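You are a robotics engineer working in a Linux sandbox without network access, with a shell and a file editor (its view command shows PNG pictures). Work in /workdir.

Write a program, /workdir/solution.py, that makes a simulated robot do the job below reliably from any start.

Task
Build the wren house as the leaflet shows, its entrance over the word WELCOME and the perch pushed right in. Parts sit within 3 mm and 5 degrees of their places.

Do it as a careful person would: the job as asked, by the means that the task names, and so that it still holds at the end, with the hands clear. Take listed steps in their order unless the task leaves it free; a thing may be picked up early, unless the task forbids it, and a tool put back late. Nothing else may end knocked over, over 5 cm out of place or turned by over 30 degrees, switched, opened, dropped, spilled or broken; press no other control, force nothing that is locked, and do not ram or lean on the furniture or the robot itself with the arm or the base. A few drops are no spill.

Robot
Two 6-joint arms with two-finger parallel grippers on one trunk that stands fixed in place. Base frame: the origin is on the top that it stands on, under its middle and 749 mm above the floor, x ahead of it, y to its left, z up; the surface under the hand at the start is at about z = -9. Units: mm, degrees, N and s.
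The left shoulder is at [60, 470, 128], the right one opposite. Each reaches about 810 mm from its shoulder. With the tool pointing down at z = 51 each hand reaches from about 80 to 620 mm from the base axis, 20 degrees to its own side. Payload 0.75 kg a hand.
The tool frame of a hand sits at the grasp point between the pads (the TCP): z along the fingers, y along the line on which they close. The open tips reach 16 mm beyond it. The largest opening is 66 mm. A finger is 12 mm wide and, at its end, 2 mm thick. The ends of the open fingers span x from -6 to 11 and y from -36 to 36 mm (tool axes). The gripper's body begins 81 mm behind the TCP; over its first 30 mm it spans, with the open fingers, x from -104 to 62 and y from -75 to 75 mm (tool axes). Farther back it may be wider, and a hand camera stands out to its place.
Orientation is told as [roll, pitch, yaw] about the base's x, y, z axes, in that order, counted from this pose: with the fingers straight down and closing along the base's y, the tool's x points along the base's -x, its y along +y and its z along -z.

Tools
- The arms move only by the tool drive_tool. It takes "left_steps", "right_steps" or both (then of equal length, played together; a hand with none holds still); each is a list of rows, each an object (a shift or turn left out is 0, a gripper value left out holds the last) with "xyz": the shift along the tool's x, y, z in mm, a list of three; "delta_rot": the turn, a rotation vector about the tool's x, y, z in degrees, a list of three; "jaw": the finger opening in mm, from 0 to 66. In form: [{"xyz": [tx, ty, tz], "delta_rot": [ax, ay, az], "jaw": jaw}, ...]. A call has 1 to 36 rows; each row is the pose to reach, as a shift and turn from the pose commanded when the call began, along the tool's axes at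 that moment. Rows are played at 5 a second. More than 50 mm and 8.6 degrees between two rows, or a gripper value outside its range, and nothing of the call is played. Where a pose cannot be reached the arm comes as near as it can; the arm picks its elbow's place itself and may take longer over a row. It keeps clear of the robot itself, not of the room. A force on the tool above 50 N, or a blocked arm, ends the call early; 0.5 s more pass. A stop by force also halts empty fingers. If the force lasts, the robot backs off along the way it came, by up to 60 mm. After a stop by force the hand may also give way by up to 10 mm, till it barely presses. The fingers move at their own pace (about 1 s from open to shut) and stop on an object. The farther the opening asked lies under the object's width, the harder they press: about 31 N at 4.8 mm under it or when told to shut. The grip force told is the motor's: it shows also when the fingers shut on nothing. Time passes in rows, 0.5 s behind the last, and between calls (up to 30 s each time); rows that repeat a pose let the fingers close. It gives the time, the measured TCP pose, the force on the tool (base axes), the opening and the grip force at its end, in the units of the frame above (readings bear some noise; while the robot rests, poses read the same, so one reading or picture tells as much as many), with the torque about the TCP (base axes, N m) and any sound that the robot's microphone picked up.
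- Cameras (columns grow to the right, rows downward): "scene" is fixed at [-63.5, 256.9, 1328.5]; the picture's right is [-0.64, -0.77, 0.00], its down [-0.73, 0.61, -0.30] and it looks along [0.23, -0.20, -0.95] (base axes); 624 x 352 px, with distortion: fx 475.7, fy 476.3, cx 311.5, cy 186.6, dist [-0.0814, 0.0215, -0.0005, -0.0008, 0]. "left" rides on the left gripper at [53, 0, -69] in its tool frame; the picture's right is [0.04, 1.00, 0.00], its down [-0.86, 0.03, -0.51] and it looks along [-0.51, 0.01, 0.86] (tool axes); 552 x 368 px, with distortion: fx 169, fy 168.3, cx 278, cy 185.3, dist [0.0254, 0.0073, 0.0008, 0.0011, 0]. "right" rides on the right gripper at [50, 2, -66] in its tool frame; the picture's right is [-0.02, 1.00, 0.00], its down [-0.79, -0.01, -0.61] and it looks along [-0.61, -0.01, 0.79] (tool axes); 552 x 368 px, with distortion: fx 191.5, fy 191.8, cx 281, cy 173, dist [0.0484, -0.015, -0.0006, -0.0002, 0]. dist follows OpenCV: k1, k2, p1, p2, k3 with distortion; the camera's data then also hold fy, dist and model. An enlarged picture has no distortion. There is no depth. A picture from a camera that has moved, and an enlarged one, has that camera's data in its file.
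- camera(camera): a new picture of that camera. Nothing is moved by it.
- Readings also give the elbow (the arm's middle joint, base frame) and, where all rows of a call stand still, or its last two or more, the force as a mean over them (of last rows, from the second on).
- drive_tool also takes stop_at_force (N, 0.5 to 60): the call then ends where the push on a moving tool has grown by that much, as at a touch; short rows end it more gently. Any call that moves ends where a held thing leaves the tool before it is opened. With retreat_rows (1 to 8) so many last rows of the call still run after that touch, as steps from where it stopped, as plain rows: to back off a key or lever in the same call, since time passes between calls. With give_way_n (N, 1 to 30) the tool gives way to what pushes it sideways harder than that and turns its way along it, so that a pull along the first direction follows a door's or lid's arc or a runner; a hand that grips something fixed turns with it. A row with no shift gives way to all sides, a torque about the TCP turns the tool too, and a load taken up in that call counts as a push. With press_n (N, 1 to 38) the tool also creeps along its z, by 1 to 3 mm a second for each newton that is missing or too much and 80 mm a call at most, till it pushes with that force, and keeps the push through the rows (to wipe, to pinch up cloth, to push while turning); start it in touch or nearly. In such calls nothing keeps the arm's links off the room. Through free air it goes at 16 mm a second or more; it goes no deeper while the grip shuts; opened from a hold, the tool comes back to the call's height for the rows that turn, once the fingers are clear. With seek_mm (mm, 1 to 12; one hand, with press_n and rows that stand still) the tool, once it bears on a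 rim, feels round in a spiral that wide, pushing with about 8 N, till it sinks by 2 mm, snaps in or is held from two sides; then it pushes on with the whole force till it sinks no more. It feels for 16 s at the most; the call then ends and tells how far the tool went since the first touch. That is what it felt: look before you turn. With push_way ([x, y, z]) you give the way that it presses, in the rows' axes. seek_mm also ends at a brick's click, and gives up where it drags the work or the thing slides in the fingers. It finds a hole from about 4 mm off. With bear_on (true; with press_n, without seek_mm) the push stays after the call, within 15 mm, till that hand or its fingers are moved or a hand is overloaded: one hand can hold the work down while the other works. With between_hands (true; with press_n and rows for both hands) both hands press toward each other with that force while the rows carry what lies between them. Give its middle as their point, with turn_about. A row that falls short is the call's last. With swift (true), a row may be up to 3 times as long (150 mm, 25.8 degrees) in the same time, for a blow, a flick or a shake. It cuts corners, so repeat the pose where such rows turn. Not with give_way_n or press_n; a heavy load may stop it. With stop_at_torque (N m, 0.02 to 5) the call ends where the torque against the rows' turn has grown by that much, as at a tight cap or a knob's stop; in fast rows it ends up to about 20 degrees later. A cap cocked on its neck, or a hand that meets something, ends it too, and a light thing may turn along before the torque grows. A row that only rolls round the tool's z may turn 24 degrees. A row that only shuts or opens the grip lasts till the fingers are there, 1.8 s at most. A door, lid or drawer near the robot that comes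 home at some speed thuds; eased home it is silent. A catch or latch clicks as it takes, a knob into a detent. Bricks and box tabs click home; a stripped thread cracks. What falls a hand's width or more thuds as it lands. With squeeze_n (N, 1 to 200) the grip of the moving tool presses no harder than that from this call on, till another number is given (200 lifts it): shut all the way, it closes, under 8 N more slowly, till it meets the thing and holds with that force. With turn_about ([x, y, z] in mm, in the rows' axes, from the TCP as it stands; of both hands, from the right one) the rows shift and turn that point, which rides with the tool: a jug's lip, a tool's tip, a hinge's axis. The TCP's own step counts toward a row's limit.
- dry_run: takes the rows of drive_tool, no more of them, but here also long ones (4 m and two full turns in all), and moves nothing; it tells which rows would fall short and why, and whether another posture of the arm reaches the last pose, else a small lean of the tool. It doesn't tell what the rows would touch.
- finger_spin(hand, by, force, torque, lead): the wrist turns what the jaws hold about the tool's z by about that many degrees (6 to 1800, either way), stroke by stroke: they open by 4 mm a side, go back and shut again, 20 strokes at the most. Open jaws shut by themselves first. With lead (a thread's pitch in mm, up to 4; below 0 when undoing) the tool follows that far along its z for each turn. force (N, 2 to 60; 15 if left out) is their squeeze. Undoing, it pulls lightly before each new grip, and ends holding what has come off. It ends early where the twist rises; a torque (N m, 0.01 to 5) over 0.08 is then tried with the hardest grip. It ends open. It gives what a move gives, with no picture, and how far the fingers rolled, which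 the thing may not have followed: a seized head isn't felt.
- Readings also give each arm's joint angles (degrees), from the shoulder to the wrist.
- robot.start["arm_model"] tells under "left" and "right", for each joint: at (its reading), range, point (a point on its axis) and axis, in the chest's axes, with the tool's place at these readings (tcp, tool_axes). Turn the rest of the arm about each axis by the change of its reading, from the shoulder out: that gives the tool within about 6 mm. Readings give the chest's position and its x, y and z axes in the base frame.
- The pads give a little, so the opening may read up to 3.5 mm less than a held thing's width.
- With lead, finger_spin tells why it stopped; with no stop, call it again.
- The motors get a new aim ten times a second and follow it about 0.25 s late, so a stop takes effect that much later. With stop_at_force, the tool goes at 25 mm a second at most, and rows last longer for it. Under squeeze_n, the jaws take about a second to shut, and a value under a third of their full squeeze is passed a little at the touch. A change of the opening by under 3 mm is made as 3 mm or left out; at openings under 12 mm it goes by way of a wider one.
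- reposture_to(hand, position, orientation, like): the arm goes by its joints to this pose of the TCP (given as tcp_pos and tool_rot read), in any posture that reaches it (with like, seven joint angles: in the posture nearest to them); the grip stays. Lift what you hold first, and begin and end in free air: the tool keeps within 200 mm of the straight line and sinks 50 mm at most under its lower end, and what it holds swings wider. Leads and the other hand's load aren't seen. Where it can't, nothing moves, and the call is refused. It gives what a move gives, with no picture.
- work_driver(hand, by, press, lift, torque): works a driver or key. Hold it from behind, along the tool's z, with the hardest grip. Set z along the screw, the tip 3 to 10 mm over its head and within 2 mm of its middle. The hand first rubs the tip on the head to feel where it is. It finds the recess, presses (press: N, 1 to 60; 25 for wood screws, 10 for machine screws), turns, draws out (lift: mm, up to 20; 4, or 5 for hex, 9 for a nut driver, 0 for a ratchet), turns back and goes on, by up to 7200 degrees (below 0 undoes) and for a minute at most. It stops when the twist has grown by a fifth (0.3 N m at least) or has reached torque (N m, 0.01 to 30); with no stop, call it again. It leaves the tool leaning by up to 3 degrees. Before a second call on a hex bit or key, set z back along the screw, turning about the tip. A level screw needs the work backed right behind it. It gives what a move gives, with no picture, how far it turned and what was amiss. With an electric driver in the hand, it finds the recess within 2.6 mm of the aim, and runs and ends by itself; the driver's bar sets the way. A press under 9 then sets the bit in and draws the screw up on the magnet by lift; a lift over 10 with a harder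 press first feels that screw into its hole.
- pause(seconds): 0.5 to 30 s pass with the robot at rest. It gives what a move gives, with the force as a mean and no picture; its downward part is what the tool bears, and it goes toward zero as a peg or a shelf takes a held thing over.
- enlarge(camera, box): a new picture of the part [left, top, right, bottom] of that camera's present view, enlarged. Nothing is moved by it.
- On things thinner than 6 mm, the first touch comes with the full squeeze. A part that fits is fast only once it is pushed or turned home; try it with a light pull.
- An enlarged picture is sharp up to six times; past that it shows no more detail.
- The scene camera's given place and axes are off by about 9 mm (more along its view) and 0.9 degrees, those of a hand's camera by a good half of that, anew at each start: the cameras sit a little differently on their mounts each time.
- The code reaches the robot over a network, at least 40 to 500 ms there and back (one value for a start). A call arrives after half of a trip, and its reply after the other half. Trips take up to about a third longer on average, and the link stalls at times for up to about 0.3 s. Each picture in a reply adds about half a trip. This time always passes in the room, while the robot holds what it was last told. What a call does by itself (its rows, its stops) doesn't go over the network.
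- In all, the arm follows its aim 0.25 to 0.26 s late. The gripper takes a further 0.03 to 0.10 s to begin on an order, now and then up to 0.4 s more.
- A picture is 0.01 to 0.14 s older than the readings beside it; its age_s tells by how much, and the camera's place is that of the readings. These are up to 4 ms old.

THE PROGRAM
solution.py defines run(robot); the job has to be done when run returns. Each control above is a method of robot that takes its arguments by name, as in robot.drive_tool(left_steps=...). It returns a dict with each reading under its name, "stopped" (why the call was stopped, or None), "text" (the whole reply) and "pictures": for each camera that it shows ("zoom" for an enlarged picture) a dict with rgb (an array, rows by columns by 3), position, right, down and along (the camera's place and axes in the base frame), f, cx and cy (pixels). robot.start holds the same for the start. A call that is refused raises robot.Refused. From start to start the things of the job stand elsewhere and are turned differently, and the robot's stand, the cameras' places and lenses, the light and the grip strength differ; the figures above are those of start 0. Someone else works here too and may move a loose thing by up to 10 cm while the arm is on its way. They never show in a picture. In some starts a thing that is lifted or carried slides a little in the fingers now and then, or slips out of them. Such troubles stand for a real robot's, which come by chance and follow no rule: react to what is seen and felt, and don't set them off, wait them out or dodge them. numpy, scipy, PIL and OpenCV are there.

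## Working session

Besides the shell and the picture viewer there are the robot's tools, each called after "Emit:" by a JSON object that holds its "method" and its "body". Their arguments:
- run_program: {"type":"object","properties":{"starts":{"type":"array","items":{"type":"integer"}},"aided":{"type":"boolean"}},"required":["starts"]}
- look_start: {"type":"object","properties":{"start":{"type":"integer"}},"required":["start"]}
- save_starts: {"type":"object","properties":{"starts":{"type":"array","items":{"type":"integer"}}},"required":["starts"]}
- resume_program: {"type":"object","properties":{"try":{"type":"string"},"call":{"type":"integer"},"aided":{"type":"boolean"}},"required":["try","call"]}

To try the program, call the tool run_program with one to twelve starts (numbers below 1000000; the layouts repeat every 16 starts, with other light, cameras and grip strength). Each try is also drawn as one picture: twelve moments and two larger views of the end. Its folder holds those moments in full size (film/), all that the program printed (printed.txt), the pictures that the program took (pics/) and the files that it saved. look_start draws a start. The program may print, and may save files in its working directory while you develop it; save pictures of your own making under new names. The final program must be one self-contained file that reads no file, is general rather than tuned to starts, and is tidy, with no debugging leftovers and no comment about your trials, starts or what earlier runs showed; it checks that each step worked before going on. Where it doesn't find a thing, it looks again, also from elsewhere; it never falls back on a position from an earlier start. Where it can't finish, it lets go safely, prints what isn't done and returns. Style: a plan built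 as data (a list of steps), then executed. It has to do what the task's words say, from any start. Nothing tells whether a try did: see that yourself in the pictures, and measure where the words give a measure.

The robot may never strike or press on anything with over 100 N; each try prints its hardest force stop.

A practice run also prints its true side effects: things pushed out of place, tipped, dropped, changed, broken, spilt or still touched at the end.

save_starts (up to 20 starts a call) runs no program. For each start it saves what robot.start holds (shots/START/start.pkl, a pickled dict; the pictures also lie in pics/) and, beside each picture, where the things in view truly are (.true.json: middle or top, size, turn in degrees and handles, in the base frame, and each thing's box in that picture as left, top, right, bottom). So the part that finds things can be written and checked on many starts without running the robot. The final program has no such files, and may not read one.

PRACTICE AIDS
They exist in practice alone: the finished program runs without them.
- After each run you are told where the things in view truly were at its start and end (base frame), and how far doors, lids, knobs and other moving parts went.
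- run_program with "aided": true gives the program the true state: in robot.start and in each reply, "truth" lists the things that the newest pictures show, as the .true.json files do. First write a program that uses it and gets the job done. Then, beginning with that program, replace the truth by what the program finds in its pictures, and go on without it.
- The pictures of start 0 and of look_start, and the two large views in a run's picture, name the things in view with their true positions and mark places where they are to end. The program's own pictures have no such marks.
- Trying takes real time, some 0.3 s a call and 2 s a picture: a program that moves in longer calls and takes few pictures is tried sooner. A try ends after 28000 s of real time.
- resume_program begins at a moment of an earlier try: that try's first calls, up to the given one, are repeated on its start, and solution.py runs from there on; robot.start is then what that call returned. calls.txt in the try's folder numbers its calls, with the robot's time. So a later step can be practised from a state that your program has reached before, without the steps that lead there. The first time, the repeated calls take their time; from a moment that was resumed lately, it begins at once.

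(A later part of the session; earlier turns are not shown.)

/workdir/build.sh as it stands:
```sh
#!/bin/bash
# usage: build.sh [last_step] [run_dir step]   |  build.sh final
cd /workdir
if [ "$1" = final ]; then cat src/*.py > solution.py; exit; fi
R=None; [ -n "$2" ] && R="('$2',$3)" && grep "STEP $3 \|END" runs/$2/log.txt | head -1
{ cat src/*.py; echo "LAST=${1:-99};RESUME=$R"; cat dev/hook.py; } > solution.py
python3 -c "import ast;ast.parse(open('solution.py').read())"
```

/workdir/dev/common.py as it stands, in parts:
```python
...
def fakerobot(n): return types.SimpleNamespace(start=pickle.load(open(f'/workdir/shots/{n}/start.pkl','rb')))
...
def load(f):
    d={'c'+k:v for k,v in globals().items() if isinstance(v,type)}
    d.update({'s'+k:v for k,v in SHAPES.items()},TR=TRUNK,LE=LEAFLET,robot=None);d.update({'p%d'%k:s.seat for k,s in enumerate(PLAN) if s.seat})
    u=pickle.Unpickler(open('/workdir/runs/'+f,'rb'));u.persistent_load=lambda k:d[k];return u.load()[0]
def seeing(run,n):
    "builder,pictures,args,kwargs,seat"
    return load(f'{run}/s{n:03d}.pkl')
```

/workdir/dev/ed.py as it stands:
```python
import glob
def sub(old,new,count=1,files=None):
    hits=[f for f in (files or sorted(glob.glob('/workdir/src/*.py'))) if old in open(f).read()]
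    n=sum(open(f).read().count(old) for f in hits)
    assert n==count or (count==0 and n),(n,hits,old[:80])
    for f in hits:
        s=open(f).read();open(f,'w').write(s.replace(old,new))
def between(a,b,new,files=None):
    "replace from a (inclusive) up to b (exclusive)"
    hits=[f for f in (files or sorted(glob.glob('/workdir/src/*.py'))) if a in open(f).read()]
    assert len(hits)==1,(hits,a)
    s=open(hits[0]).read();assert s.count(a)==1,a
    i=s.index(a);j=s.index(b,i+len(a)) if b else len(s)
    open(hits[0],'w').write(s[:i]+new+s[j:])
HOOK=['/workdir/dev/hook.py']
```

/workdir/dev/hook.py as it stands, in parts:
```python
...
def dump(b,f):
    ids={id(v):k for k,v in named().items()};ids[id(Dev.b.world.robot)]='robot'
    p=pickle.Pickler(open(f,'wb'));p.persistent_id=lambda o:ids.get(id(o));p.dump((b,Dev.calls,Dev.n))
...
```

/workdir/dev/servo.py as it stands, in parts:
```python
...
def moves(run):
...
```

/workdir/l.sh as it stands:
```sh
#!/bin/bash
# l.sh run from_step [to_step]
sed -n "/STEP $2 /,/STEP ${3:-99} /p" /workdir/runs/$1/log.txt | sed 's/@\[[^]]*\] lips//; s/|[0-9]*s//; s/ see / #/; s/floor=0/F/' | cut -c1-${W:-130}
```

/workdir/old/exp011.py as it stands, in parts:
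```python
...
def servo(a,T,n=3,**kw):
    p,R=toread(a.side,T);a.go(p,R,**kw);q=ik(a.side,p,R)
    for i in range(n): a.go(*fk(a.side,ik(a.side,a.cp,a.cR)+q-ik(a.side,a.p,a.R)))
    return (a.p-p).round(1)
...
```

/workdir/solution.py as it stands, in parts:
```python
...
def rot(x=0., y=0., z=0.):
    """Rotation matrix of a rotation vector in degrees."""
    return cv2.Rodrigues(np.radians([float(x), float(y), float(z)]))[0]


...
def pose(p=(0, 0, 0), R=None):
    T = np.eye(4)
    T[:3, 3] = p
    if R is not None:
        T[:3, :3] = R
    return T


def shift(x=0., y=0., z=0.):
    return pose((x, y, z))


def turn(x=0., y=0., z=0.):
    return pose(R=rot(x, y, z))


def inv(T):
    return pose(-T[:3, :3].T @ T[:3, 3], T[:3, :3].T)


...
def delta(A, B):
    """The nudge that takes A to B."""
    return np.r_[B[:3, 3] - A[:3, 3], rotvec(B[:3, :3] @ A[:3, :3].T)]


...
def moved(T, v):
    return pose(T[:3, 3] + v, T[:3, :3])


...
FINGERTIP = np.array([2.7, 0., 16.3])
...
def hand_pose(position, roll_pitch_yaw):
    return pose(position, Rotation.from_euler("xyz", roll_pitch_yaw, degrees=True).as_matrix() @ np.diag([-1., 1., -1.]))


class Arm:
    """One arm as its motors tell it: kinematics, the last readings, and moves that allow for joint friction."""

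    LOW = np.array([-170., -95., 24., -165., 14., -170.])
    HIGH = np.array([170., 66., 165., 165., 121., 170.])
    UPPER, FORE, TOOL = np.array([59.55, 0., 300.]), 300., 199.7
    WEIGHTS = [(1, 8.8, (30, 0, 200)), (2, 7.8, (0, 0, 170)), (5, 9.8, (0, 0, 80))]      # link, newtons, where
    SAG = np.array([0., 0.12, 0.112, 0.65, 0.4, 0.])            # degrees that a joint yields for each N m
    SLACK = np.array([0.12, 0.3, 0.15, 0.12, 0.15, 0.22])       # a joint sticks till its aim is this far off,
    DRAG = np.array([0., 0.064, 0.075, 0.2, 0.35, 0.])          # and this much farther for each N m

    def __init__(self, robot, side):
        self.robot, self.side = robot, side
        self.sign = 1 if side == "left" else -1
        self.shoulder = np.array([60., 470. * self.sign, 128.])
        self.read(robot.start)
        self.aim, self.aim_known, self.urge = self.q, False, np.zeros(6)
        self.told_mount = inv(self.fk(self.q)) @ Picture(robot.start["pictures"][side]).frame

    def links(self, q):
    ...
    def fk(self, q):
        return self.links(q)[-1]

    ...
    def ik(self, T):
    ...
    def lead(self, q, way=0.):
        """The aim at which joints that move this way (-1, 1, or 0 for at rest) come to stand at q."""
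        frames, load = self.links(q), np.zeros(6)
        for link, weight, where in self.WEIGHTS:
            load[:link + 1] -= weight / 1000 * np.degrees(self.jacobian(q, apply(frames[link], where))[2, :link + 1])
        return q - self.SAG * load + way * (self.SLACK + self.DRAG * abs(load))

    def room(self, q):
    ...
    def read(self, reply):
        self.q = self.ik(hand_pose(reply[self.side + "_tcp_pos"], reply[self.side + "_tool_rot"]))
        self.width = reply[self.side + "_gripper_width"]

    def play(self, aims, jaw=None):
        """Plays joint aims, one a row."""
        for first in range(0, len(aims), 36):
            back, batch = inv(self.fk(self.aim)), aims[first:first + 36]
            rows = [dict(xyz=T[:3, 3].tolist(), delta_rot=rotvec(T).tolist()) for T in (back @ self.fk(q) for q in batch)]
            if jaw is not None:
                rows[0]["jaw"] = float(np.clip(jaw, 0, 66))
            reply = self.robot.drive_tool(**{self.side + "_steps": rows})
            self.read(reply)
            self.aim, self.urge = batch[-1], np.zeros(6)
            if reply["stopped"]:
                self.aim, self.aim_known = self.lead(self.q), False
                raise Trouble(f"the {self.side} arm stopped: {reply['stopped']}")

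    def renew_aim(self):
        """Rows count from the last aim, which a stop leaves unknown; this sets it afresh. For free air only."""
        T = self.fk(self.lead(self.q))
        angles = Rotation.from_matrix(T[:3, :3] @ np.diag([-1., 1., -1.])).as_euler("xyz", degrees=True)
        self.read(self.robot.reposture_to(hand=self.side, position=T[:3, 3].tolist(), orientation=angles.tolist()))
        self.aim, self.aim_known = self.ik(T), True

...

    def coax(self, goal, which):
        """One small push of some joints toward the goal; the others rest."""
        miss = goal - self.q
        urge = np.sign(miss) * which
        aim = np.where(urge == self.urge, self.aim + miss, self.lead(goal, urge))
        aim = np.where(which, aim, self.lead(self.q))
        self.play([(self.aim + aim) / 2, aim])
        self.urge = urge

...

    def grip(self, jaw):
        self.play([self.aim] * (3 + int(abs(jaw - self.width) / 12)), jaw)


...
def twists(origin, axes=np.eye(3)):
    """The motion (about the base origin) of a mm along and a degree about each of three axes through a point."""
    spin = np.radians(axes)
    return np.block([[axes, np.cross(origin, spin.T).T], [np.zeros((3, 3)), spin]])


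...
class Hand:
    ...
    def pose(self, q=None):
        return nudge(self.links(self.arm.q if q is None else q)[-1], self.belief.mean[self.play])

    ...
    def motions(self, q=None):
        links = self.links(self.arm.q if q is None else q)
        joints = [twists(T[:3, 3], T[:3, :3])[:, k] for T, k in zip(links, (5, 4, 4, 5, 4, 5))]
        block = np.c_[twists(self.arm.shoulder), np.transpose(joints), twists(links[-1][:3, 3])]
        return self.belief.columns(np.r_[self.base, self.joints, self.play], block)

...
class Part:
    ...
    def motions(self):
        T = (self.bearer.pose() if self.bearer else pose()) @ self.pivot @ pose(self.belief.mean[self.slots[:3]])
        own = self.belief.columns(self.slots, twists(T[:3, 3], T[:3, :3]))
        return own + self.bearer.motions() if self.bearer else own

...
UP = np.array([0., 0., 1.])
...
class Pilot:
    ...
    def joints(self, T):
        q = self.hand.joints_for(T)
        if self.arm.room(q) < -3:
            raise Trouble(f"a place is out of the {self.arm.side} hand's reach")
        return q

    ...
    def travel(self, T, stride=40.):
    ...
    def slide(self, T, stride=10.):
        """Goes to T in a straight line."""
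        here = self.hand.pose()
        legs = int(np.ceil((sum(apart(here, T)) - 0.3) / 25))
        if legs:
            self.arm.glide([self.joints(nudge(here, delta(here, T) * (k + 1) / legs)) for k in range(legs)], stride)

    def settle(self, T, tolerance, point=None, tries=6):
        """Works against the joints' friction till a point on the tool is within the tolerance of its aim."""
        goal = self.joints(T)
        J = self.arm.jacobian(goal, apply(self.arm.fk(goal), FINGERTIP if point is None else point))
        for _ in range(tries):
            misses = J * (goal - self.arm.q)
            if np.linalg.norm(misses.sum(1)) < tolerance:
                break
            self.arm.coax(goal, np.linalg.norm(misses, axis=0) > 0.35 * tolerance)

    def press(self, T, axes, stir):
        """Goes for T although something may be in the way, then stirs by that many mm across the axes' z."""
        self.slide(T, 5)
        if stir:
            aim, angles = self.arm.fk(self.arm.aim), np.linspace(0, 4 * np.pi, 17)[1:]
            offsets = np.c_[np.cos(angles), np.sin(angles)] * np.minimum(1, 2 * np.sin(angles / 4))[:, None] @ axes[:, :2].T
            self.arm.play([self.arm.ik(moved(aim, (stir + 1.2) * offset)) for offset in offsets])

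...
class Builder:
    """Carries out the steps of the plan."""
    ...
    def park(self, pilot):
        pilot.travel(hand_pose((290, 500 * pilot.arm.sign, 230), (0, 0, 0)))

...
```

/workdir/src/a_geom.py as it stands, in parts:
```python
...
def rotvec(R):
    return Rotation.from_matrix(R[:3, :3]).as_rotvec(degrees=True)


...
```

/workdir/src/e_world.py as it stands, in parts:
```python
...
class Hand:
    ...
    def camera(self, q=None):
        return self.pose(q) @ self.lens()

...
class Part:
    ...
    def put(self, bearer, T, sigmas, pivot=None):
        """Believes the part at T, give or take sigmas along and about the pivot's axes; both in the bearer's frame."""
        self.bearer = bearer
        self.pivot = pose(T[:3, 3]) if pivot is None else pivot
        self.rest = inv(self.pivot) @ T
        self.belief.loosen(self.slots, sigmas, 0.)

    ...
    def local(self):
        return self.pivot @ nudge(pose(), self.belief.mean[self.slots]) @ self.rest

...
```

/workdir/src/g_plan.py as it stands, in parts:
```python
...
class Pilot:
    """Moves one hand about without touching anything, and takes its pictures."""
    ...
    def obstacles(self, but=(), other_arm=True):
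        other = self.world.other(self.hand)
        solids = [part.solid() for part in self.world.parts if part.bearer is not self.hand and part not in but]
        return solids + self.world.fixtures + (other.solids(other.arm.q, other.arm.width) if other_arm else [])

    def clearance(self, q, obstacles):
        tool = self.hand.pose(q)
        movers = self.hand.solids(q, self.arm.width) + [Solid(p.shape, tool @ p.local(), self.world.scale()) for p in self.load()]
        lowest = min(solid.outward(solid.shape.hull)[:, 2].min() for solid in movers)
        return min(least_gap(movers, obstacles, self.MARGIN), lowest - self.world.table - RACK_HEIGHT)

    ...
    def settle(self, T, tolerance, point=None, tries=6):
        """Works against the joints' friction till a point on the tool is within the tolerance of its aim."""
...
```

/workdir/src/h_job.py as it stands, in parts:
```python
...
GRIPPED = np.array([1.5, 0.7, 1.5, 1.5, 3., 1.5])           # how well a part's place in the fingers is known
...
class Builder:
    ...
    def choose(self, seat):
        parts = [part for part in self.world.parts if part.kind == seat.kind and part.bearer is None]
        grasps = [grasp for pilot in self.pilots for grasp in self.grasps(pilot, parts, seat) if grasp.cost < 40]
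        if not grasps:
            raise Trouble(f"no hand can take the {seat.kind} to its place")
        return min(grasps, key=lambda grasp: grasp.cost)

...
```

```bash
cd /workdir
./l.sh 016_start1 5 6 | cut -c1-125 | head -32; ./l.sh 016_start0 8 9 | tail -n +6; grep -h -B1 "STEP [34] " runs/016_start*/log.txt runs/015_start*/log.txt | grep lips | sed 's/.*lips//; s/ang.*//' | paste - -
```

```text
244 STEP 5 second lower side board real 417 cpu 47
244 grasp left 3.7 jaw 30 tip [ 9.1  0.  28.5] z [ 0.2  0.  -1. ] q [-75.  34.  74.   3.  83.  12.]
247 #37 board=0.95 @[257.4 344.1 3.4 90.4]
250 #38 board=0.95 @[257.5 344.1 3.5 90.4]
255 #39 board=0.95 @[257.6 344. 3.5 90.4]
257 grip 9.0
263 #40 F.83 board=0.78  [0.4 -0.7 116.5] [0.4 0.2 116.8] ang [0. -0.2 0.5] d[-0.2 0.3 0.2 0.1 0. -0.4]
266 #41 F.86 board=0.77  [0.1 0.2 105. ] [0.1 0.2 105.3] ang [0. -0.2 -0. ] d[-0.2 0.3 0.4 0.1 -0.1 -0.4]
269 #42 F.88 board=0.80  [1. 0.5 98.8] [1. 0.4 99.2] ang [0. -0.2 -0. ] d[-0.2 0.3 0.4 0.1 -0. -0.4]
281 #43 F.84 board=0.86  [-1.3 1. 93.5] [-1.4 0.4 89.6] ang [0.3 2.2 -0.3] d[-0.3 0.2 -0.1 0. -2.8 -0.1]
297 #44 F.76 board=0.65  [-4.4 0.1 85.3] [-4.9 -1.2 75.4] ang [-1.1 5.4 -0.6] d[-1.6 0.2 0.4 -1. -7.5 -0.2]
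300 #45 F.74 board=0.88  [-1.7 -0.7 23.4] [-3.8 -0.4 2.5] ang [-0.1 11.6 0.2] d[-1.7 0.3 0. -0.8 -19.4 -0.4]
304 #46 F.77 board=0.87  [0.2 -1. 16.8] [0.1 0.1 12.4] ang [-0.4 2.4 0.6] d[-1.6 0.2 -0.3 -0.3 -21.2 0.5]
308 #47 F.77 board=0.87  [1.2 -0.8 17. ] [1.2 -0.1 14.2] ang [-0.7 1.6 0.4] d[-1.2 0.1 -1.1 0. -21.5 1.6]
310 TROUBLE a place is out of the left hand's reach
310 grasp left 5.6 jaw 22 tip [18.3  0.  28.5] z [ 0.  0. -1.] q [-75.  34.  73.   1.  74.  13.]
313 #48 board=0.96 @[319.5 214.6 3.5 90.4]
317 #49 board=0.96 @[319.3 214.9 3.6 90.4]
320 #50 board=0.96 @[319.5 214.9 3.6 90.4]
322 grip 9.0
329 #51 F.78 board=0.84  [-0.8 -0.6 116.7] [-0.8 -0. 116.6] ang [0.2 0.1 0.3] d[-1.5 0.2 1.5 0.2 -0.2 -0.3]
332 #52 F.80 board=0.79  [0.9 0.2 104.3] [0.9 0.3 105. ] ang [-0. -0.4 0. ] d[-1.5 0.3 1.4 0.1 -0.2 -0.3]
335 #53 F.83 board=0.83  [1.1 0.2 98.6] [1.1 0.3 99.2] ang [0. -0.3 0.1] d[-1.5 0.2 1.5 0.1 -0.2 -0.3]
342 #54 F.80 board=0.87  [-0.9 0.9 88.2] [-0.9 1.1 89. ] ang [0.6 -0.4 0.1] d[-1.4 0.2 1.3 0.3 -0.4 -0.3]
357 #55 F.75 board=0.83  [-0.4 -0.3 81.1] [-0.4 -0.2 83.5] ang [-0. -1.3 0.1] d[-1.3 0.2 1.2 0.2 -0.3 -0.3]
360 #56 F.70 board=0.43  [-1.4 -1.1 32.5] [-1.4 -2. 33.8] ang [-0.3 -0.7 -0.5] d[-1.4 0.5 -0.3 0.5 2.7 0.1]
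364 #57 F.75 board=0.49  [-6.2 -1.1 26.7] [-6.3 -0.6 21.4] ang [-1.2 3. 0.3] d[-1.4 -0.1 -0.3 -0.2 2. -0.3]
368 #58 F.76 board=0.47  [-9. 0.5 26.4] [-9.3 1.3 19. ] ang [0.8 4.1 0.4] d[-1.1 -0.7 0.1 1.3 0.1 -0.7]
373 #59 F.80 board=0.56  [0.2 -1. -1.7] [0.2 -0.1 -0.7] ang [1. -0.6 0.5] d[0.2 -0.6 -1.2 1. -0.6 0.5]
373 STEP 6 first upper side board real 720 cpu 61
451 grip 12.8
456 #73 F.76 beam=0.87  [-1.2 -1.3 42.3] [-1.3 0.4 43.6] ang [-0.5 -0.7 0.8] d[0.7 -0.4 -1.1 -0. 0.2 -0.4]
460 #74 F.72 beam=0.90  [1. -0.2 19.2] [1. -0.2 18.8] ang [0. 0.2 -0. ] d[0.4 -0.4 -0.6 0.3 0.3 -0.3]
469 #75 F.71 beam=0.89  [-0.1 0.1 16. ] [-0.1 0.2 15.6] ang [-0.3 0.2 0.1] d[0.5 -0.5 -0.7 0.3 1. -0.2]
473 #76 F.72 beam=0.85  [0.3 -0. 15.2] [-0.1 -0. 5.7] ang [-0.2 4.8 0. ] d[1. -0.5 -1. 0.6 5.1 -0.1]
477 #77 F.70 beam=0.89  [-1.6 -1.1 6.2] [-1.6 -0.6 6.3] ang [0.2 -0. 0.2] d[0.8 -0.4 -0.7 0.6 5.3 -0.2]
480 #78 F.74 beam=0.88  [-0.2 -1. 0.2] [-0.3 -0.6 4.4] ang [-0.1 -2.1 0.2] d[0.7 -0.4 -0.7 0.7 3.8 -0.3]
484 #79 F.68 beam=0.88  [0.1 -1. 0.2] [-0. -0.7 4.1] ang [-0.5 -2. 0.1] d[0.7 -0.4 -1. 0.9 2.5 -0.4]
488 #80 F.66 beam=0.89  [0.2 -1.1 -0.4] [0.2 -0.7 0.2] ang [-0.5 -0.3 0.2] d[0.8 -0.5 -1.2 1. 3.1 -0.3]
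493 #81 F.64 beam=0.87  [-1.1 -1. -0.2] [-1.1 -0.7 -0.1] ang [-0.7 -0. 0.2] d[-1.1 -0.9 -0.2 -0.7 -0. 0.2]
493 STEP 9 first lower roof slat real 829 cpu 76
 [-0.3 0.5 -0.1] [-0.3 0.7 0.1] 	 [0.1 0.2 0. ] [0.1 0.2 -0. ] 
 [-0. 0.3 0.2] [-0. 0.2 0.3] 	 [0.2 0.2 0.2] [0.2 0.1 0.2] 
 [0.1 1. 0.3] [0.1 1.1 0.2] 	 [0.1 0.6 -0. ] [0.1 0.3 -0. ] 
 [0.1 0.2 0.4] [0.1 0.2 0.4] 	 [-0. 0.3 0.1] [-0. 0.3 0.1] 
 [0.2 0.4 0.8] [0.2 0.2 1. ] 	 [0.1 0.2 1.4] [0.1 0.2 1.3] 
 [0.1 1. 0.9] [0.1 1. 1. ] 	 [-0.2 0.6 1.3] [-0.2 0.5 1.3] 
 [0.3 0.7 1. ] [0.3 0.5 1.1] 	 [-0.4 0.3 0.6] [-0.4 0.4 0.5] 
```

```bash
cd /workdir/dev && cat > e1.py <<'E'
from ed import *
sub('''        self.aim, self.aim_known, self.urge = self.q, False, np.zeros(6)
''','''        self.aim, self.aim_known = self.q, False
        self.trim = np.zeros((2, 6))                            # what has been learnt about sag and slack
''')
sub('''        return q - self.SAG * load + way * (self.SLACK + self.DRAG * abs(load))
''','''        return q - self.SAG * load + self.trim[0] + way * (self.SLACK + self.DRAG * abs(load) + self.trim[1])
''')
sub('''            self.aim, self.urge = batch[-1], np.zeros(6)
''','''            self.aim = batch[-1]
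''')
sub('''    DRAG = np.array([0., 0.064, 0.075, 0.2, 0.35, 0.])          # and this much farther for each N m
''','''    DRAG = np.array([0., 0.064, 0.075, 0.2, 0.35, 0.])          # and this much farther for each N m
    SCATTER = np.array([0.06, 0.13, 0.2, 0.14, 0.15, 0.15])     # a joint that moves stops this far off by chance
''')
between('''    def coax(self''','''    def grip(self''','''    def coax(self, step):
        """One small turn of some joints while the others rest; learns from where they stop."""
        goal, way = self.q + step, np.sign(step)
        aim = self.lead(goal, way)
        self.play([self.aim + share * (aim - self.aim) for share in self.SHARES])
        miss = goal - self.q
        miss = np.where(miss * way > 0.7 * abs(step), miss + way * self.SCATTER, miss)
        self.trim = np.clip(self.trim + (0.45 * miss, 0.15 * way * miss), (-1.5 + 0 * way, -self.SLACK / 2), [[1.5], [0.4]])

    SHARES = (0.6, 0.9, 1)

    def relax(self):
        self.play(list(np.linspace(self.aim, self.lead(self.q), 3)[1:]))

''')
between('''    def settle(self''','''    def press(self''','''    def settle(self, T, tolerances, at=None, tries=6):
        """Coaxes as few joints as will do till the tool is at T, within tolerances along and about the axes of at."""
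        goal, at = self.joints(T), T @ pose(FINGERTIP) if at is None else at
        J = np.linalg.solve(twists(at[:3, 3], at[:3, :3]), self.hand.motions(goal)[:, self.hand.joints]) / np.c_[tolerances]
        scatter = (J ** 2).sum(0) * Arm.SCATTER ** 2
        for done in range(tries):
            miss = J @ (goal - self.arm.q)
            if np.linalg.norm(miss) < 1 + 0.06 * done:
                break
            steps = [np.linalg.pinv(J * which) @ miss * which for which in list(product((0, 1), repeat=6))[1:]]
            self.arm.coax(min(steps, key=lambda step: ((miss - J @ step) ** 2).sum() + 0.12 * scatter @ (step != 0) + 0.01 * step @ step))

''')
E
python3 e1.py; cd ..; ./build.sh final && cat >> solution.py <<'E'

def run(robot):
    import pickle
    b=Builder(robot);p=b.right;a=p.arm;L=[];rnd=np.random.default_rng(1);H=[]
    b.park(b.left);co=a.coax
    def coax(step): co(step);H.append((step,a.q,a.trim))
    a.coax=coax
    for P,(z,lean) in enumerate([(130,0),(130,15),(130,30)]):
        T0=pose((250,15,z),rot(x=lean)@hand_pose((0,0,0),(0,0,90))[:3,:3]);p.travel(T0)
        for sh in((.5,1),(.5,.75,.9,1)):
            a.SHARES=sh
            for rep in range(9):
                T=moved(T0,rnd.normal(0,1,3));at=pose(T[:3,3]-40*UP)
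                p.slide(moved(T,UP*20+rnd.normal(0,3,3)));p.slide(T,5);q0=a.q
                H.clear();p.settle(T,np.array([.45,.45,1.8,1.3,.8,.35]),at,10);h1=list(H);q1=a.q
                H.clear();p.settle(moved(T,-6*UP),np.array([.9,.9,2.,2,1.6,.7]),moved(at,-6*UP),3)
                L.append((P,len(sh),T,at,q0,q1,h1,list(H)))
    pickle.dump(L,open('L.pkl','wb'))
E
cat > dev/t.py <<'E'
from common import *
L=pickle.load(open(f'/workdir/runs/{sys.argv[1]}/L.pkl','rb'));a=Arm(fakerobot(4),'right')
rms=lambda v:np.sqrt((np.array(v)**2).mean(0))
for key in dict.fromkeys(l[:2] for l in L):
    K=[l for l in L if l[:2]==key];err=lambda l,q:delta(l[3],a.fk(q)@inv(l[2])@l[3])
    print(key,'slide',rms([err(l,l[4]) for l in K])[:3],'n',[len(l[6]) for l in K],'settled',rms([err(l,l[5]) for l in K]))
    print('    n',[len(l[7]) for l in K],'adv1',rms([err(l,l[7][0][1])+[0,0,6,0,0,0] for l in K])[[0,1,2,5]],'end',rms([err(l,l[7][-1][1])+[0,0,6,0,0,0] for l in K])[[0,1,2,5]],'trim',*K[-1][7][-1][2])
E
```

```text
(no output)
```

Emit:
{"method": "run_program", "body": {"starts": [4]}}

```text
start 4: the program ran to its end; ended at 643 s after 440 calls; force stops 0; side effects: none; picture: runs/021_start4/film.png
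truly, at the start (base frame, mm): wren house floor middle [405.0, 13.0, 7.0], turned -97.0 degrees; entrance gable middle [428.0, 275.0, 57.0], turned 83.0 degrees; plain gable middle [489.0, 268.0, 57.0], turned -97.0 degrees; side board middle [370.0, 342.0, 18.0], turned 83.0 degrees; side board middle [391.0, 270.0, 18.0], turned 93.0 degrees; side board middle [314.0, 349.0, 18.0], turned -97.0 degrees; side board middle [300.0, 230.0, 18.0], turned -97.0 degrees; roof slat middle [390.0, -182.0, 11.0], turned 85.0 degrees; roof slat middle [397.0, -238.0, 11.0], turned 83.0 degrees; roof slat middle [389.0, -298.0, 11.0], turned 83.0 degrees; roof slat middle [366.0, -364.0, 11.0], turned 75.0 degrees; ridge beam middle [228.0, -222.0, 19.0], turned 86.0 degrees; chimney pot middle [268.0, -261.0, 16.0], turned -17.0 degrees; perch middle [237.0, -335.0, 5.0], turned -97.0 degrees; roof rack middle [333.0, -260.0, -1.0], turned -97.0 degrees; wall rack middle [396.0, 279.0, 1.0], turned -97.0 degrees
truly, at the end (base frame, mm): wren house floor middle [405.0, 13.0, 7.0], turned -97.0 degrees; entrance gable middle [428.0, 275.0, 57.0], turned 83.0 degrees; plain gable middle [489.0, 268.0, 57.0], turned -97.0 degrees; side board middle [370.0, 342.0, 18.0], turned 83.0 degrees; side board middle [391.0, 270.0, 18.0], turned 93.0 degrees; side board middle [314.0, 349.0, 18.0], turned -97.0 degrees; side board middle [300.0, 230.0, 18.0], turned -97.0 degrees; roof slat middle [390.0, -182.0, 11.0], turned 85.0 degrees; roof slat middle [397.0, -238.0, 11.0], turned 83.0 degrees; roof slat middle [389.0, -298.0, 11.0], turned 83.0 degrees; roof slat middle [366.0, -364.0, 11.0], turned 75.0 degrees; ridge beam middle [228.0, -222.0, 19.0], turned 86.0 degrees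; chimney pot middle [268.0, -261.0, 16.0], turned -17.0 degrees; perch middle [237.0, -335.0, 5.0], turned -97.0 degrees; roof rack middle [333.0, -260.0, -1.0], turned -97.0 degrees; wall rack middle [396.0, 279.0, 1.0], turned -97.0 degrees
```

```bash
cd /workdir/dev && python3 t.py 021_start4
```

```text
(0, 2) slide [0.57 0.54 1.08] n [6, 1, 6, 7, 0, 4, 4, 1, 0] settled [0.24 0.16 0.86 0.24 0.11 0.15]
    n [3, 3, 3, 1, 3, 1, 3, 1, 1] adv1 [0.51 0.67 1.56 0.08] end [0.34 0.91 1.89 0.12] trim [ 0.04 -0.29  0.21  0.01 -0.16  0.04] [ 0.09 -0.07  0.11  0.   -0.07 -0.09]
(0, 4) slide [0.72 0.57 1.69] n [4, 3, 8, 2, 4, 1, 7, 0, 10] settled [0.23 0.32 0.91 0.16 0.11 0.05]
    n [3, 2, 1, 3, 1, 3, 1, 1, 2] adv1 [0.71 0.79 1.61 0.07] end [0.36 0.45 0.82 0.21] trim [-0.   -0.41  0.2   0.08 -0.32  0.07] [ 0.05 -0.07  0.01 -0.04  0.01 -0.08]
(1, 2) slide [0.54 0.6  1.37] n [8, 5, 2, 4, 1, 10, 4, 5, 3] settled [0.32 0.34 0.76 0.18 0.15 0.11]
    n [1, 3, 1, 3, 2, 2, 1, 1, 1] adv1 [0.49 1.07 1.55 0.18] end [0.45 0.58 0.81 0.11] trim [-0.01 -0.24  0.24  0.11 -0.26 -0.13] [ 0.08 -0.07  0.01  0.03 -0.04 -0.06]
(1, 4) slide [0.54 0.61 1.01] n [5, 9, 2, 5, 10, 1, 1, 1, 5] settled [0.35 0.37 0.62 0.18 0.09 0.06]
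    n [2, 3, 2, 1, 2, 3, 1, 2, 1] adv1 [0.78 1.1  1.85 0.1 ] end [0.41 0.4  0.99 0.11] trim [ 0.01 -0.16  0.28  0.01  0.11  0.  ] [ 0.04  0.01  0.01  0.01 -0.06 -0.06]
(2, 2) slide [0.6  0.92 1.01] n [3, 4, 2, 2, 10, 1, 4, 6, 5] settled [0.51 0.26 0.35 0.27 0.14 0.14]
    n [1, 3, 2, 1, 2, 3, 3, 3, 2] adv1 [0.89 0.69 1.08 0.15] end [0.69 0.43 1.42 0.17] trim [ 0.01 -0.32  0.21  0.02 -0.18 -0.07] [ 0.04 -0.04  0.01  0.01 -0.07 -0.1 ]
(2, 4) slide [0.91 0.36 0.73] n [3, 6, 7, 2, 0, 0, 2, 6, 6] settled [0.23 0.17 0.45 0.24 0.12 0.16]
    n [3, 3, 2, 1, 1, 3, 3, 2, 2] adv1 [0.81 1.07 1.5  0.14] end [0.48 0.64 0.83 0.15] trim [-0.01 -0.18  0.43  0.13 -0.11 -0.2 ] [ 0.04 -0.05  0.03 -0.03  0.   -0.03]
```

```bash
cd /workdir/dev && cat > t2.py <<'E'
from common import *
L=pickle.load(open(f'/workdir/runs/021_start4/L.pkl','rb'));a=Arm(fakerobot(4),'right')
f=lambda v:' '.join(f'{x:.0f}' for x in v*100)
for l in L[::3]: print(l[:2],f(l[7][0][0]),'|',f(l[7][0][1]-l[5]))
R=[]
for l in L:
    q=l[4]
    for st,q2,tr in l[6]+l[7]: R.append((l[0],l[1],st,q2-q));q=q2
for P in range(3):
  for n in (2,4):
    S=np.array([r[2] for r in R if r[:2]==(P,n)]);D=np.array([r[3] for r in R if r[:2]==(P,n)])
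    print(P,n,'rest',f(np.sqrt((D**2*(S==0)).sum(0)/(S==0).sum(0))),'moved',f(np.sqrt(((D-S)**2*(S!=0)).sum(0)/(S!=0).sum(0))),'count',(S!=0).sum(0))
E
python3 t2.py
```

```text
(0, 2) -3 57 0 0 -8 0 | -4 70 -10 -2 -29 -4
(0, 2) 0 0 107 -0 -116 -30 | -3 -0 119 3 -128 -33
(0, 2) -4 62 0 0 -16 6 | -20 31 2 6 -20 10
(0, 4) 0 79 0 -0 -21 10 | -10 41 34 -13 -69 -9
(0, 4) 0 54 0 0 -18 0 | 3 51 -3 -4 -39 3
(0, 4) 0 69 0 0 -8 0 | -2 86 -16 2 6 -2
(1, 2) 0 66 0 12 0 0 | -2 55 3 33 -11 -2
(1, 2) 0 57 0 0 -13 -12 | -7 53 -4 10 -35 -55
(1, 2) 3 61 0 0 -18 -8 | 7 71 8 -16 -21 6
(1, 4) 3 72 -0 0 -19 10 | 4 57 -2 -1 -56 8
(1, 4) 0 71 0 0 -6 -5 | -5 61 7 6 -23 -14
(1, 4) -3 68 -0 0 -13 -10 | -5 64 -4 -5 -18 -9
(2, 2) 0 66 0 0 -24 0 | 1 80 -8 -8 -23 -9
(2, 2) 0 70 -0 0 0 -7 | -7 59 -9 23 18 -33
(2, 2) 0 66 -0 -6 -19 -12 | -4 49 0 -22 -41 -33
(2, 4) 0 73 -0 -0 -8 16 | -3 47 4 -2 -46 23
(2, 4) 0 62 -0 0 -12 -9 | 2 60 -2 -3 -28 -17
(2, 4) 0 69 0 6 -11 -37 | -6 89 5 31 -2 -65
0 2 rest 3 11 18 5 17 6 moved 8 19 62 nan 29 18 count [25 37  2  0 44 32]
0 4 rest 3 5 18 6 38 9 moved 7 18 66 8 28 14 count [28 48  1  7 53 32]
1 2 rest 3 8 10 9 30 11 moved 5 15 6 14 23 20 count [17 43  1 20 53 45]
1 4 rest 3 3 8 8 19 13 moved 7 16 nan 15 27 15 count [27 43  0 14 45 41]
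2 2 rest 3 4 6 13 9 23 moved nan 11 nan 23 27 24 count [ 0 34  0 44 51 47]
2 4 rest 4 3 8 17 25 26 moved 3 12 16 25 25 27 count [ 6 33  1 38 42 39]/workdir/dev/t2.py:12: RuntimeWarning: invalid value encountered in divide
  print(P,n,'rest',f(np.sqrt((D**2*(S==0)).sum(0)/(S==0).sum(0))),'moved',f(np.sqrt(((D-S)**2*(S!=0)).sum(0)/(S!=0).sum(0))),'count',(S!=0).sum(0))
```

```bash
cd /workdir/dev && cat > t2.py <<'E'
from common import *
L=pickle.load(open(f'/workdir/runs/019_start4/L.pkl','rb'));a=Arm(fakerobot(4),'right')
tl=lambda A,B:np.r_[(inv(A)@B)[:3,3],rotvec(inv(A)@B)]
r=np.array([tl(a.fk(l[2]),a.fk(l[3])) for l in L]);g=np.array([str(l[:2]) for l in L])
for k in set(g): r[g==k]-=r[g==k].mean(0)
x=np.array([tl(a.fk(L[k-1][3]),a.fk(L[k][2])) for k in range(len(L))])
ok=np.r_[False,g[1:]==g[:-1]]
print('sd',r.std(0));print('lag1',[round(np.corrcoef(r[ok,c],np.roll(r,1,0)[ok,c])[0,1],2) for c in range(6)])
print('kurt',((r/r.std(0))**4).mean(0))
for c in range(6):
    per=np.geomspace(.3,4,300)*(1 if c<3 else .3);p=[abs((r[ok,c]*np.exp(2j*np.pi*x[ok,c]/P)).mean())/r[ok,c].std() for P in per]
    print(c,'period',per[np.argmax(p)].round(2),np.max(p).round(2))
print(np.corrcoef(r.T))
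e=np.array([l[3]-l[2] for l in L])
for k in set(g): e[g==k]-=e[g==k].mean(0)
for P in(0,1):
  m=np.array([l[0]==P and l[1] in 'ABEG' for l in L]);print(np.corrcoef(e[m].T))
E
python3 t2.py
```

```text
sd [0.51 0.5  0.92 0.09 0.12 0.11]
lag1 [np.float64(0.14), np.float64(-0.07), np.float64(0.2), np.float64(-0.02), np.float64(0.13), np.float64(-0.05)]
kurt [4.88 2.69 4.76 3.5  3.51 4.12]
0 period 0.53 0.17
1 period 2.76 0.2
2 period 0.37 0.19
3 period 0.13 0.22
4 period 0.17 0.17
5 period 0.13 0.12
[[ 1.    0.1   0.46 -0.2   0.46  0.23]
 [ 0.1   1.    0.31 -0.24  0.19  0.02]
 [ 0.46  0.31  1.   -0.33  0.76  0.09]
 [-0.2  -0.24 -0.33  1.   -0.23 -0.19]
 [ 0.46  0.19  0.76 -0.23  1.    0.15]
 [ 0.23  0.02  0.09 -0.19  0.15  1.  ]]
[[ 1.    0.02  0.19 -0.42 -0.04  0.45]
 [ 0.02  1.   -0.78 -0.07  0.83 -0.05]
 [ 0.19 -0.78  1.   -0.09 -0.91  0.12]
 [-0.42 -0.07 -0.09  1.    0.01 -0.09]
 [-0.04  0.83 -0.91  0.01  1.    0.13]
 [ 0.45 -0.05  0.12 -0.09  0.13  1.  ]]
[[ 1.   -0.16  0.19 -0.68 -0.4   0.71]
 [-0.16  1.   -0.64 -0.02  0.38  0.23]
 [ 0.19 -0.64  1.    0.17 -0.75 -0.31]
 [-0.68 -0.02  0.17  1.    0.04 -0.84]
 [-0.4   0.38 -0.75  0.04  1.    0.04]
 [ 0.71  0.23 -0.31 -0.84  0.04  1.  ]]
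```

```bash
cd /workdir && ./build.sh final && cat >> solution.py <<'E'

def run(robot):
    import pickle
    b=Builder(robot);p=b.right;a=p.arm;L=[];rnd=np.random.default_rng(1)
    b.park(b.left)
    def rec(tag,r): a.read(r);L.append((P,tag,a.aim,a.q,np.array(r['right_joint angles'])[[0,1,3,4,5,6]],r['t']))
    def go(tag,aims,d=9):
        back=inv(a.fk(a.aim));rows=[dict(xyz=T[:3,3].round(d).tolist(),delta_rot=rotvec(T).round(d).tolist()) for T in (back@a.fk(q) for q in aims)]
        r=robot.drive_tool(right_steps=rows);a.aim=a.ik(a.fk(a.aim)@pose(rows[-1]['xyz'],rot(*rows[-1]['delta_rot'])));rec(tag,r)
    def rp(tag,q):
        T=a.fk(q);angles = Rotation.from_matrix(T[:3, :3] @ np.diag([-1., 1., -1.])).as_euler("xyz", degrees=True)
        r=robot.reposture_to(hand='right', position=T[:3, 3].tolist(), orientation=angles.tolist());a.aim=q;rec(tag,r)
    for P,(z,lean) in enumerate([(130,5),(130,28)]):
        p.travel(pose((250,15,z),rot(x=lean)@hand_pose((0,0,0),(0,0,90))[:3,:3]));a.renew_aim()
        H=a.fk(a.aim);side=np.array([.7,-2.2,-1.5,1.2,1.2,1.2])
        for rep in range(14):
            q=a.ik(moved(H,rnd.normal(0,.5,3)));rp('u',q+side);rp('R1',q)
        rp('u',a.ik(H)-side/4);rp('u',a.ik(H))
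        for rep in range(14):
            T=moved(H,rnd.normal(0,.5,3)*(0,1,1));rp('u',a.ik(moved(T,UP*22)));rp('R3',a.ik(T));rp('R3c',a.ik(moved(T,-UP*6)))
        for rep in range(14):
            T=moved(H,rnd.normal(0,.5,3)*(0,1,1));go('D3',[a.ik(moved(T,UP*z)) for z in (4,14,22,22,16,10,6,3,1,0)]);go('D3c',[a.ik(moved(T,-UP*z)) for z in (2,4,5,6)])
        for rep in range(14):
            T=moved(H,rnd.normal(0,.5,3)*(0,1,1));go('u',[a.ik(moved(T,UP*22))]);go('S3',[a.ik(T)]);go('S3c',[a.ik(moved(T,-UP*6))])
        for rep in range(14):
            T=moved(H,rnd.normal(0,.5,3)*(0,1,1));go('D4',[a.ik(moved(T,UP*z)@turn(y=.6*(z==22))) for z in (4,14,22,22,16,10,6,3,1,0)])
    P=2;e=np.array([1,0,0,0,0,0])/9.1
    for d in (9,1):
        go('u',[a.aim+e*4])
        for rep in range(30): go(f'c{d}',[a.ik(a.fk(a.aim)@shift(.34,.84,.04))],d)
    pickle.dump(L,open('L.pkl','wb'))
E
cat > dev/t.py <<'E'
from common import *
L=pickle.load(open(f'/workdir/runs/{sys.argv[1]}/L.pkl','rb'));a=Arm(fakerobot(4),'right')
for P,tag in dict.fromkeys(l[:2] for l in L):
        if tag=='u': continue
        K=[k for k,l in enumerate(L) if l[0]==P and l[1]==tag];tip=lambda q:a.fk(q)@shift(z=35)
        e=np.array([L[k][3]-L[k][2] for k in K]);d=np.array([delta(tip(L[k][2]),tip(L[k][3])) for k in K]);i=np.array([delta(tip(L[k-1][3]),tip(L[k][3])) for k in K])
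        print(P,f'{tag:3s} sd',e.std(0),'xyz',d.std(0),*(('inc',i.mean(0)[:3],i.std(0)[:3]) if tag[-1]=='c' else ()),(d[:,0]*10).round() if P==2 else '')
E
```

```text
(no output)
```

Emit:
{"method": "run_program", "body": {"starts": [4]}}

```text
start 4: the program ran to its end; ended at 432 s after 381 calls; force stops 0; side effects: none; picture: runs/022_start4/film.png
truly, at the start (base frame, mm): wren house floor middle [405.0, 13.0, 7.0], turned -97.0 degrees; entrance gable middle [428.0, 275.0, 57.0], turned 83.0 degrees; plain gable middle [489.0, 268.0, 57.0], turned -97.0 degrees; side board middle [370.0, 342.0, 18.0], turned 83.0 degrees; side board middle [391.0, 270.0, 18.0], turned 93.0 degrees; side board middle [314.0, 349.0, 18.0], turned -97.0 degrees; side board middle [300.0, 230.0, 18.0], turned -97.0 degrees; roof slat middle [390.0, -182.0, 11.0], turned 85.0 degrees; roof slat middle [397.0, -238.0, 11.0], turned 83.0 degrees; roof slat middle [389.0, -298.0, 11.0], turned 83.0 degrees; roof slat middle [366.0, -364.0, 11.0], turned 75.0 degrees; ridge beam middle [228.0, -222.0, 19.0], turned 86.0 degrees; chimney pot middle [268.0, -261.0, 16.0], turned -17.0 degrees; perch middle [237.0, -335.0, 5.0], turned -97.0 degrees; roof rack middle [333.0, -260.0, -1.0], turned -97.0 degrees; wall rack middle [396.0, 279.0, 1.0], turned -97.0 degrees
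truly, at the end (base frame, mm): wren house floor middle [405.0, 13.0, 7.0], turned -97.0 degrees; entrance gable middle [428.0, 275.0, 57.0], turned 83.0 degrees; plain gable middle [489.0, 268.0, 57.0], turned -97.0 degrees; side board middle [370.0, 342.0, 18.0], turned 83.0 degrees; side board middle [391.0, 270.0, 18.0], turned 93.0 degrees; side board middle [314.0, 349.0, 18.0], turned -97.0 degrees; side board middle [300.0, 230.0, 18.0], turned -97.0 degrees; roof slat middle [390.0, -182.0, 11.0], turned 85.0 degrees; roof slat middle [397.0, -238.0, 11.0], turned 83.0 degrees; roof slat middle [389.0, -298.0, 11.0], turned 83.0 degrees; roof slat middle [366.0, -364.0, 11.0], turned 75.0 degrees; ridge beam middle [228.0, -222.0, 19.0], turned 86.0 degrees; chimney pot middle [268.0, -261.0, 16.0], turned -17.0 degrees; perch middle [237.0, -335.0, 5.0], turned -97.0 degrees; roof rack middle [333.0, -260.0, -1.0], turned -97.0 degrees; wall rack middle [396.0, 279.0, 1.0], turned -97.0 degrees
```

```bash
cd /workdir/dev && python3 t.py 022_start4
```

```text
0 R1  sd [0.05 0.14 0.17 0.13 0.16 0.08] xyz [0.36 0.17 0.55 0.15 0.09 0.04] 
0 R3  sd [0.03 0.12 0.05 0.03 0.06 0.03] xyz [0.21 0.14 1.01 0.12 0.05 0.01] 
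0 R3c sd [0.03 0.09 0.13 0.03 0.09 0.03] xyz [0.29 0.19 1.21 0.11 0.04 0.  ] inc [ 0.04 -0.03 -5.35] [0.2  0.22 0.6 ] 
0 D3  sd [0.03 0.12 0.16 0.04 0.12 0.04] xyz [0.29 0.34 1.32 0.14 0.06 0.01] 
0 D3c sd [0.02 0.11 0.16 0.04 0.09 0.03] xyz [0.2  0.48 0.87 0.08 0.05 0.01] inc [ 0.01 -0.06 -5.26] [0.28 0.48 0.96] 
0 S3  sd [0.02 0.14 0.35 0.03 0.16 0.04] xyz [0.38 0.91 1.62 0.15 0.07 0.05] 
0 S3c sd [0.02 0.15 0.3  0.02 0.14 0.05] xyz [0.42 0.8  1.69 0.16 0.06 0.05] inc [-0.02 -0.1  -5.45] [0.21 0.42 0.9 ] 
0 D4  sd [0.03 0.13 0.21 0.07 0.22 0.08] xyz [0.41 0.37 1.09 0.17 0.08 0.06] 
1 R1  sd [0.06 0.08 0.14 0.16 0.14 0.21] xyz [0.3  0.21 0.28 0.1  0.08 0.12] 
1 R3  sd [0.03 0.08 0.09 0.06 0.07 0.09] xyz [0.27 0.24 0.82 0.09 0.04 0.06] 
1 R3c sd [0.03 0.06 0.09 0.05 0.07 0.07] xyz [0.31 0.25 0.73 0.07 0.04 0.06] inc [-0.16 -0.13 -3.49] [0.28 0.29 0.66] 
1 D3  sd [0.03 0.11 0.15 0.07 0.1  0.08] xyz [0.33 0.53 1.13 0.1  0.05 0.07] 
1 D3c sd [0.03 0.07 0.14 0.08 0.11 0.12] xyz [0.33 0.35 0.77 0.07 0.05 0.08] inc [-0.2  -0.18 -3.3 ] [0.25 0.48 1.01] 
1 S3  sd [0.07 0.16 0.21 0.09 0.13 0.19] xyz [0.56 0.79 1.59 0.13 0.07 0.12] 
1 S3c sd [0.06 0.14 0.12 0.07 0.08 0.12] xyz [0.57 0.57 1.12 0.12 0.06 0.07] inc [-0.13  0.03 -3.48] [0.29 0.46 0.97] 
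1 D4  sd [0.03 0.08 0.16 0.17 0.18 0.21] xyz [0.56 0.36 0.83 0.14 0.1  0.17] 
2 c9  sd [0.07 0.29 0.14 0.07 0.12 0.1 ] xyz [0.54 0.36 2.28 0.25 0.1  0.04] [ -3. -10.  -7.  -3.   5.  -2.   3.   2.   5.   5.  -6.   1.   4.  -0.   8.  -1.   7.  -5.   2.   1.   9.   3.  11.   6.  10.  10.  -4.   5.  10.   5.]
2 c1  sd [0.06 0.06 0.11 0.1  0.09 0.09] xyz [0.45 0.35 0.47 0.05 0.06 0.03] [13. 12. 14.  7.  5.  1.  5.  7. -7.  1.  8.  3.  6.  9.  3.  6. 10.  6.  2.  7.  4. 11.  8. 15.  4. -0.  4.  8.  6.  7.]
```

```bash
cd /workdir
cd dev && cat > t.py <<'E'
from common import *
b,pics,a,k,seat=seeing('016_start11',103);w=b.world;print(b.left.arm.q,b.right.arm.q)
g=b.choose(seat);p=g.pilot;print(g.cost,g.jaw)
g.part.put(p.hand,inv(g.seat_twin@g.grip),GRIPPED);p.arm.width=39
ob=p.obstacles(other_arm=False)
for back in (0,12,34,60):
    q=p.joints(b.goal(seat,back)@inv(g.part.local()));print(back,q,p.clearance(q,ob),[round(p.clearance(q,[o]),1) for o in ob])
import servo
m=[m for m in servo.moves('016_start11') if m['side']=='left'][-1];b.left.arm.q=m['q'];print(m['q'],b.left.hand.pose()[:3,3],b.left.hand.camera()[:3,3])
for up in (0,20,40,80): print(p.clearance(p.joints(moved(b.goal(seat,34)@inv(g.part.local()),UP*up)),p.obstacles()))
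E
python3 t.py
```

```text
[-30.32  11.47  92.96 -47.33  71.73  63.2 ] [  51.8    19.53  109.95  -37.77   32.85 -103.82]
8.047924252624904 60.058681885592584
0 [  87.53   11.29  110.01  -53.8    33.08 -151.34] -3.6316117592437527 [14.0, 14.0, 14.0, 14.0, np.float64(-3.6), np.float64(-3.5), 14.0, 14.0, 14.0, np.float64(5.7), 14.0, 14.0, 14.0, 14.0, 14.0]
12 [  88.59   10.33  109.23  -52.14   34.85 -152.76] 1.526636624156497 [14.0, 14.0, 14.0, 14.0, np.float64(1.6), np.float64(1.5), 14.0, 14.0, 14.0, 14.0, 14.0, 14.0, 14.0, 14.0, 14.0]
34 [  90.54    8.76  107.57  -49.49   38.21 -155.04] 7.311081044668754 [14.0, 14.0, 14.0, 14.0, 14.0, 14.0, 14.0, 14.0, 14.0, 14.0, 14.0, 14.0, 14.0, np.float64(7.3), 14.0]
60 [  92.84    7.23  105.23  -46.93   42.34 -157.29] -2.5445607328415925 [14.0, 14.0, 14.0, 14.0, 14.0, 14.0, 14.0, 14.0, 14.0, 14.0, 14.0, 14.0, 14.0, np.float64(-2.5), 14.0]
[-50.14 -23.05 138.81 -62.22  38.57   9.83] [181.49 150.57 178.9 ] [130.73 215.98 212.41]
7.311081044668754
7.311081044668924
7.311081044668953
7.311081044668967
```

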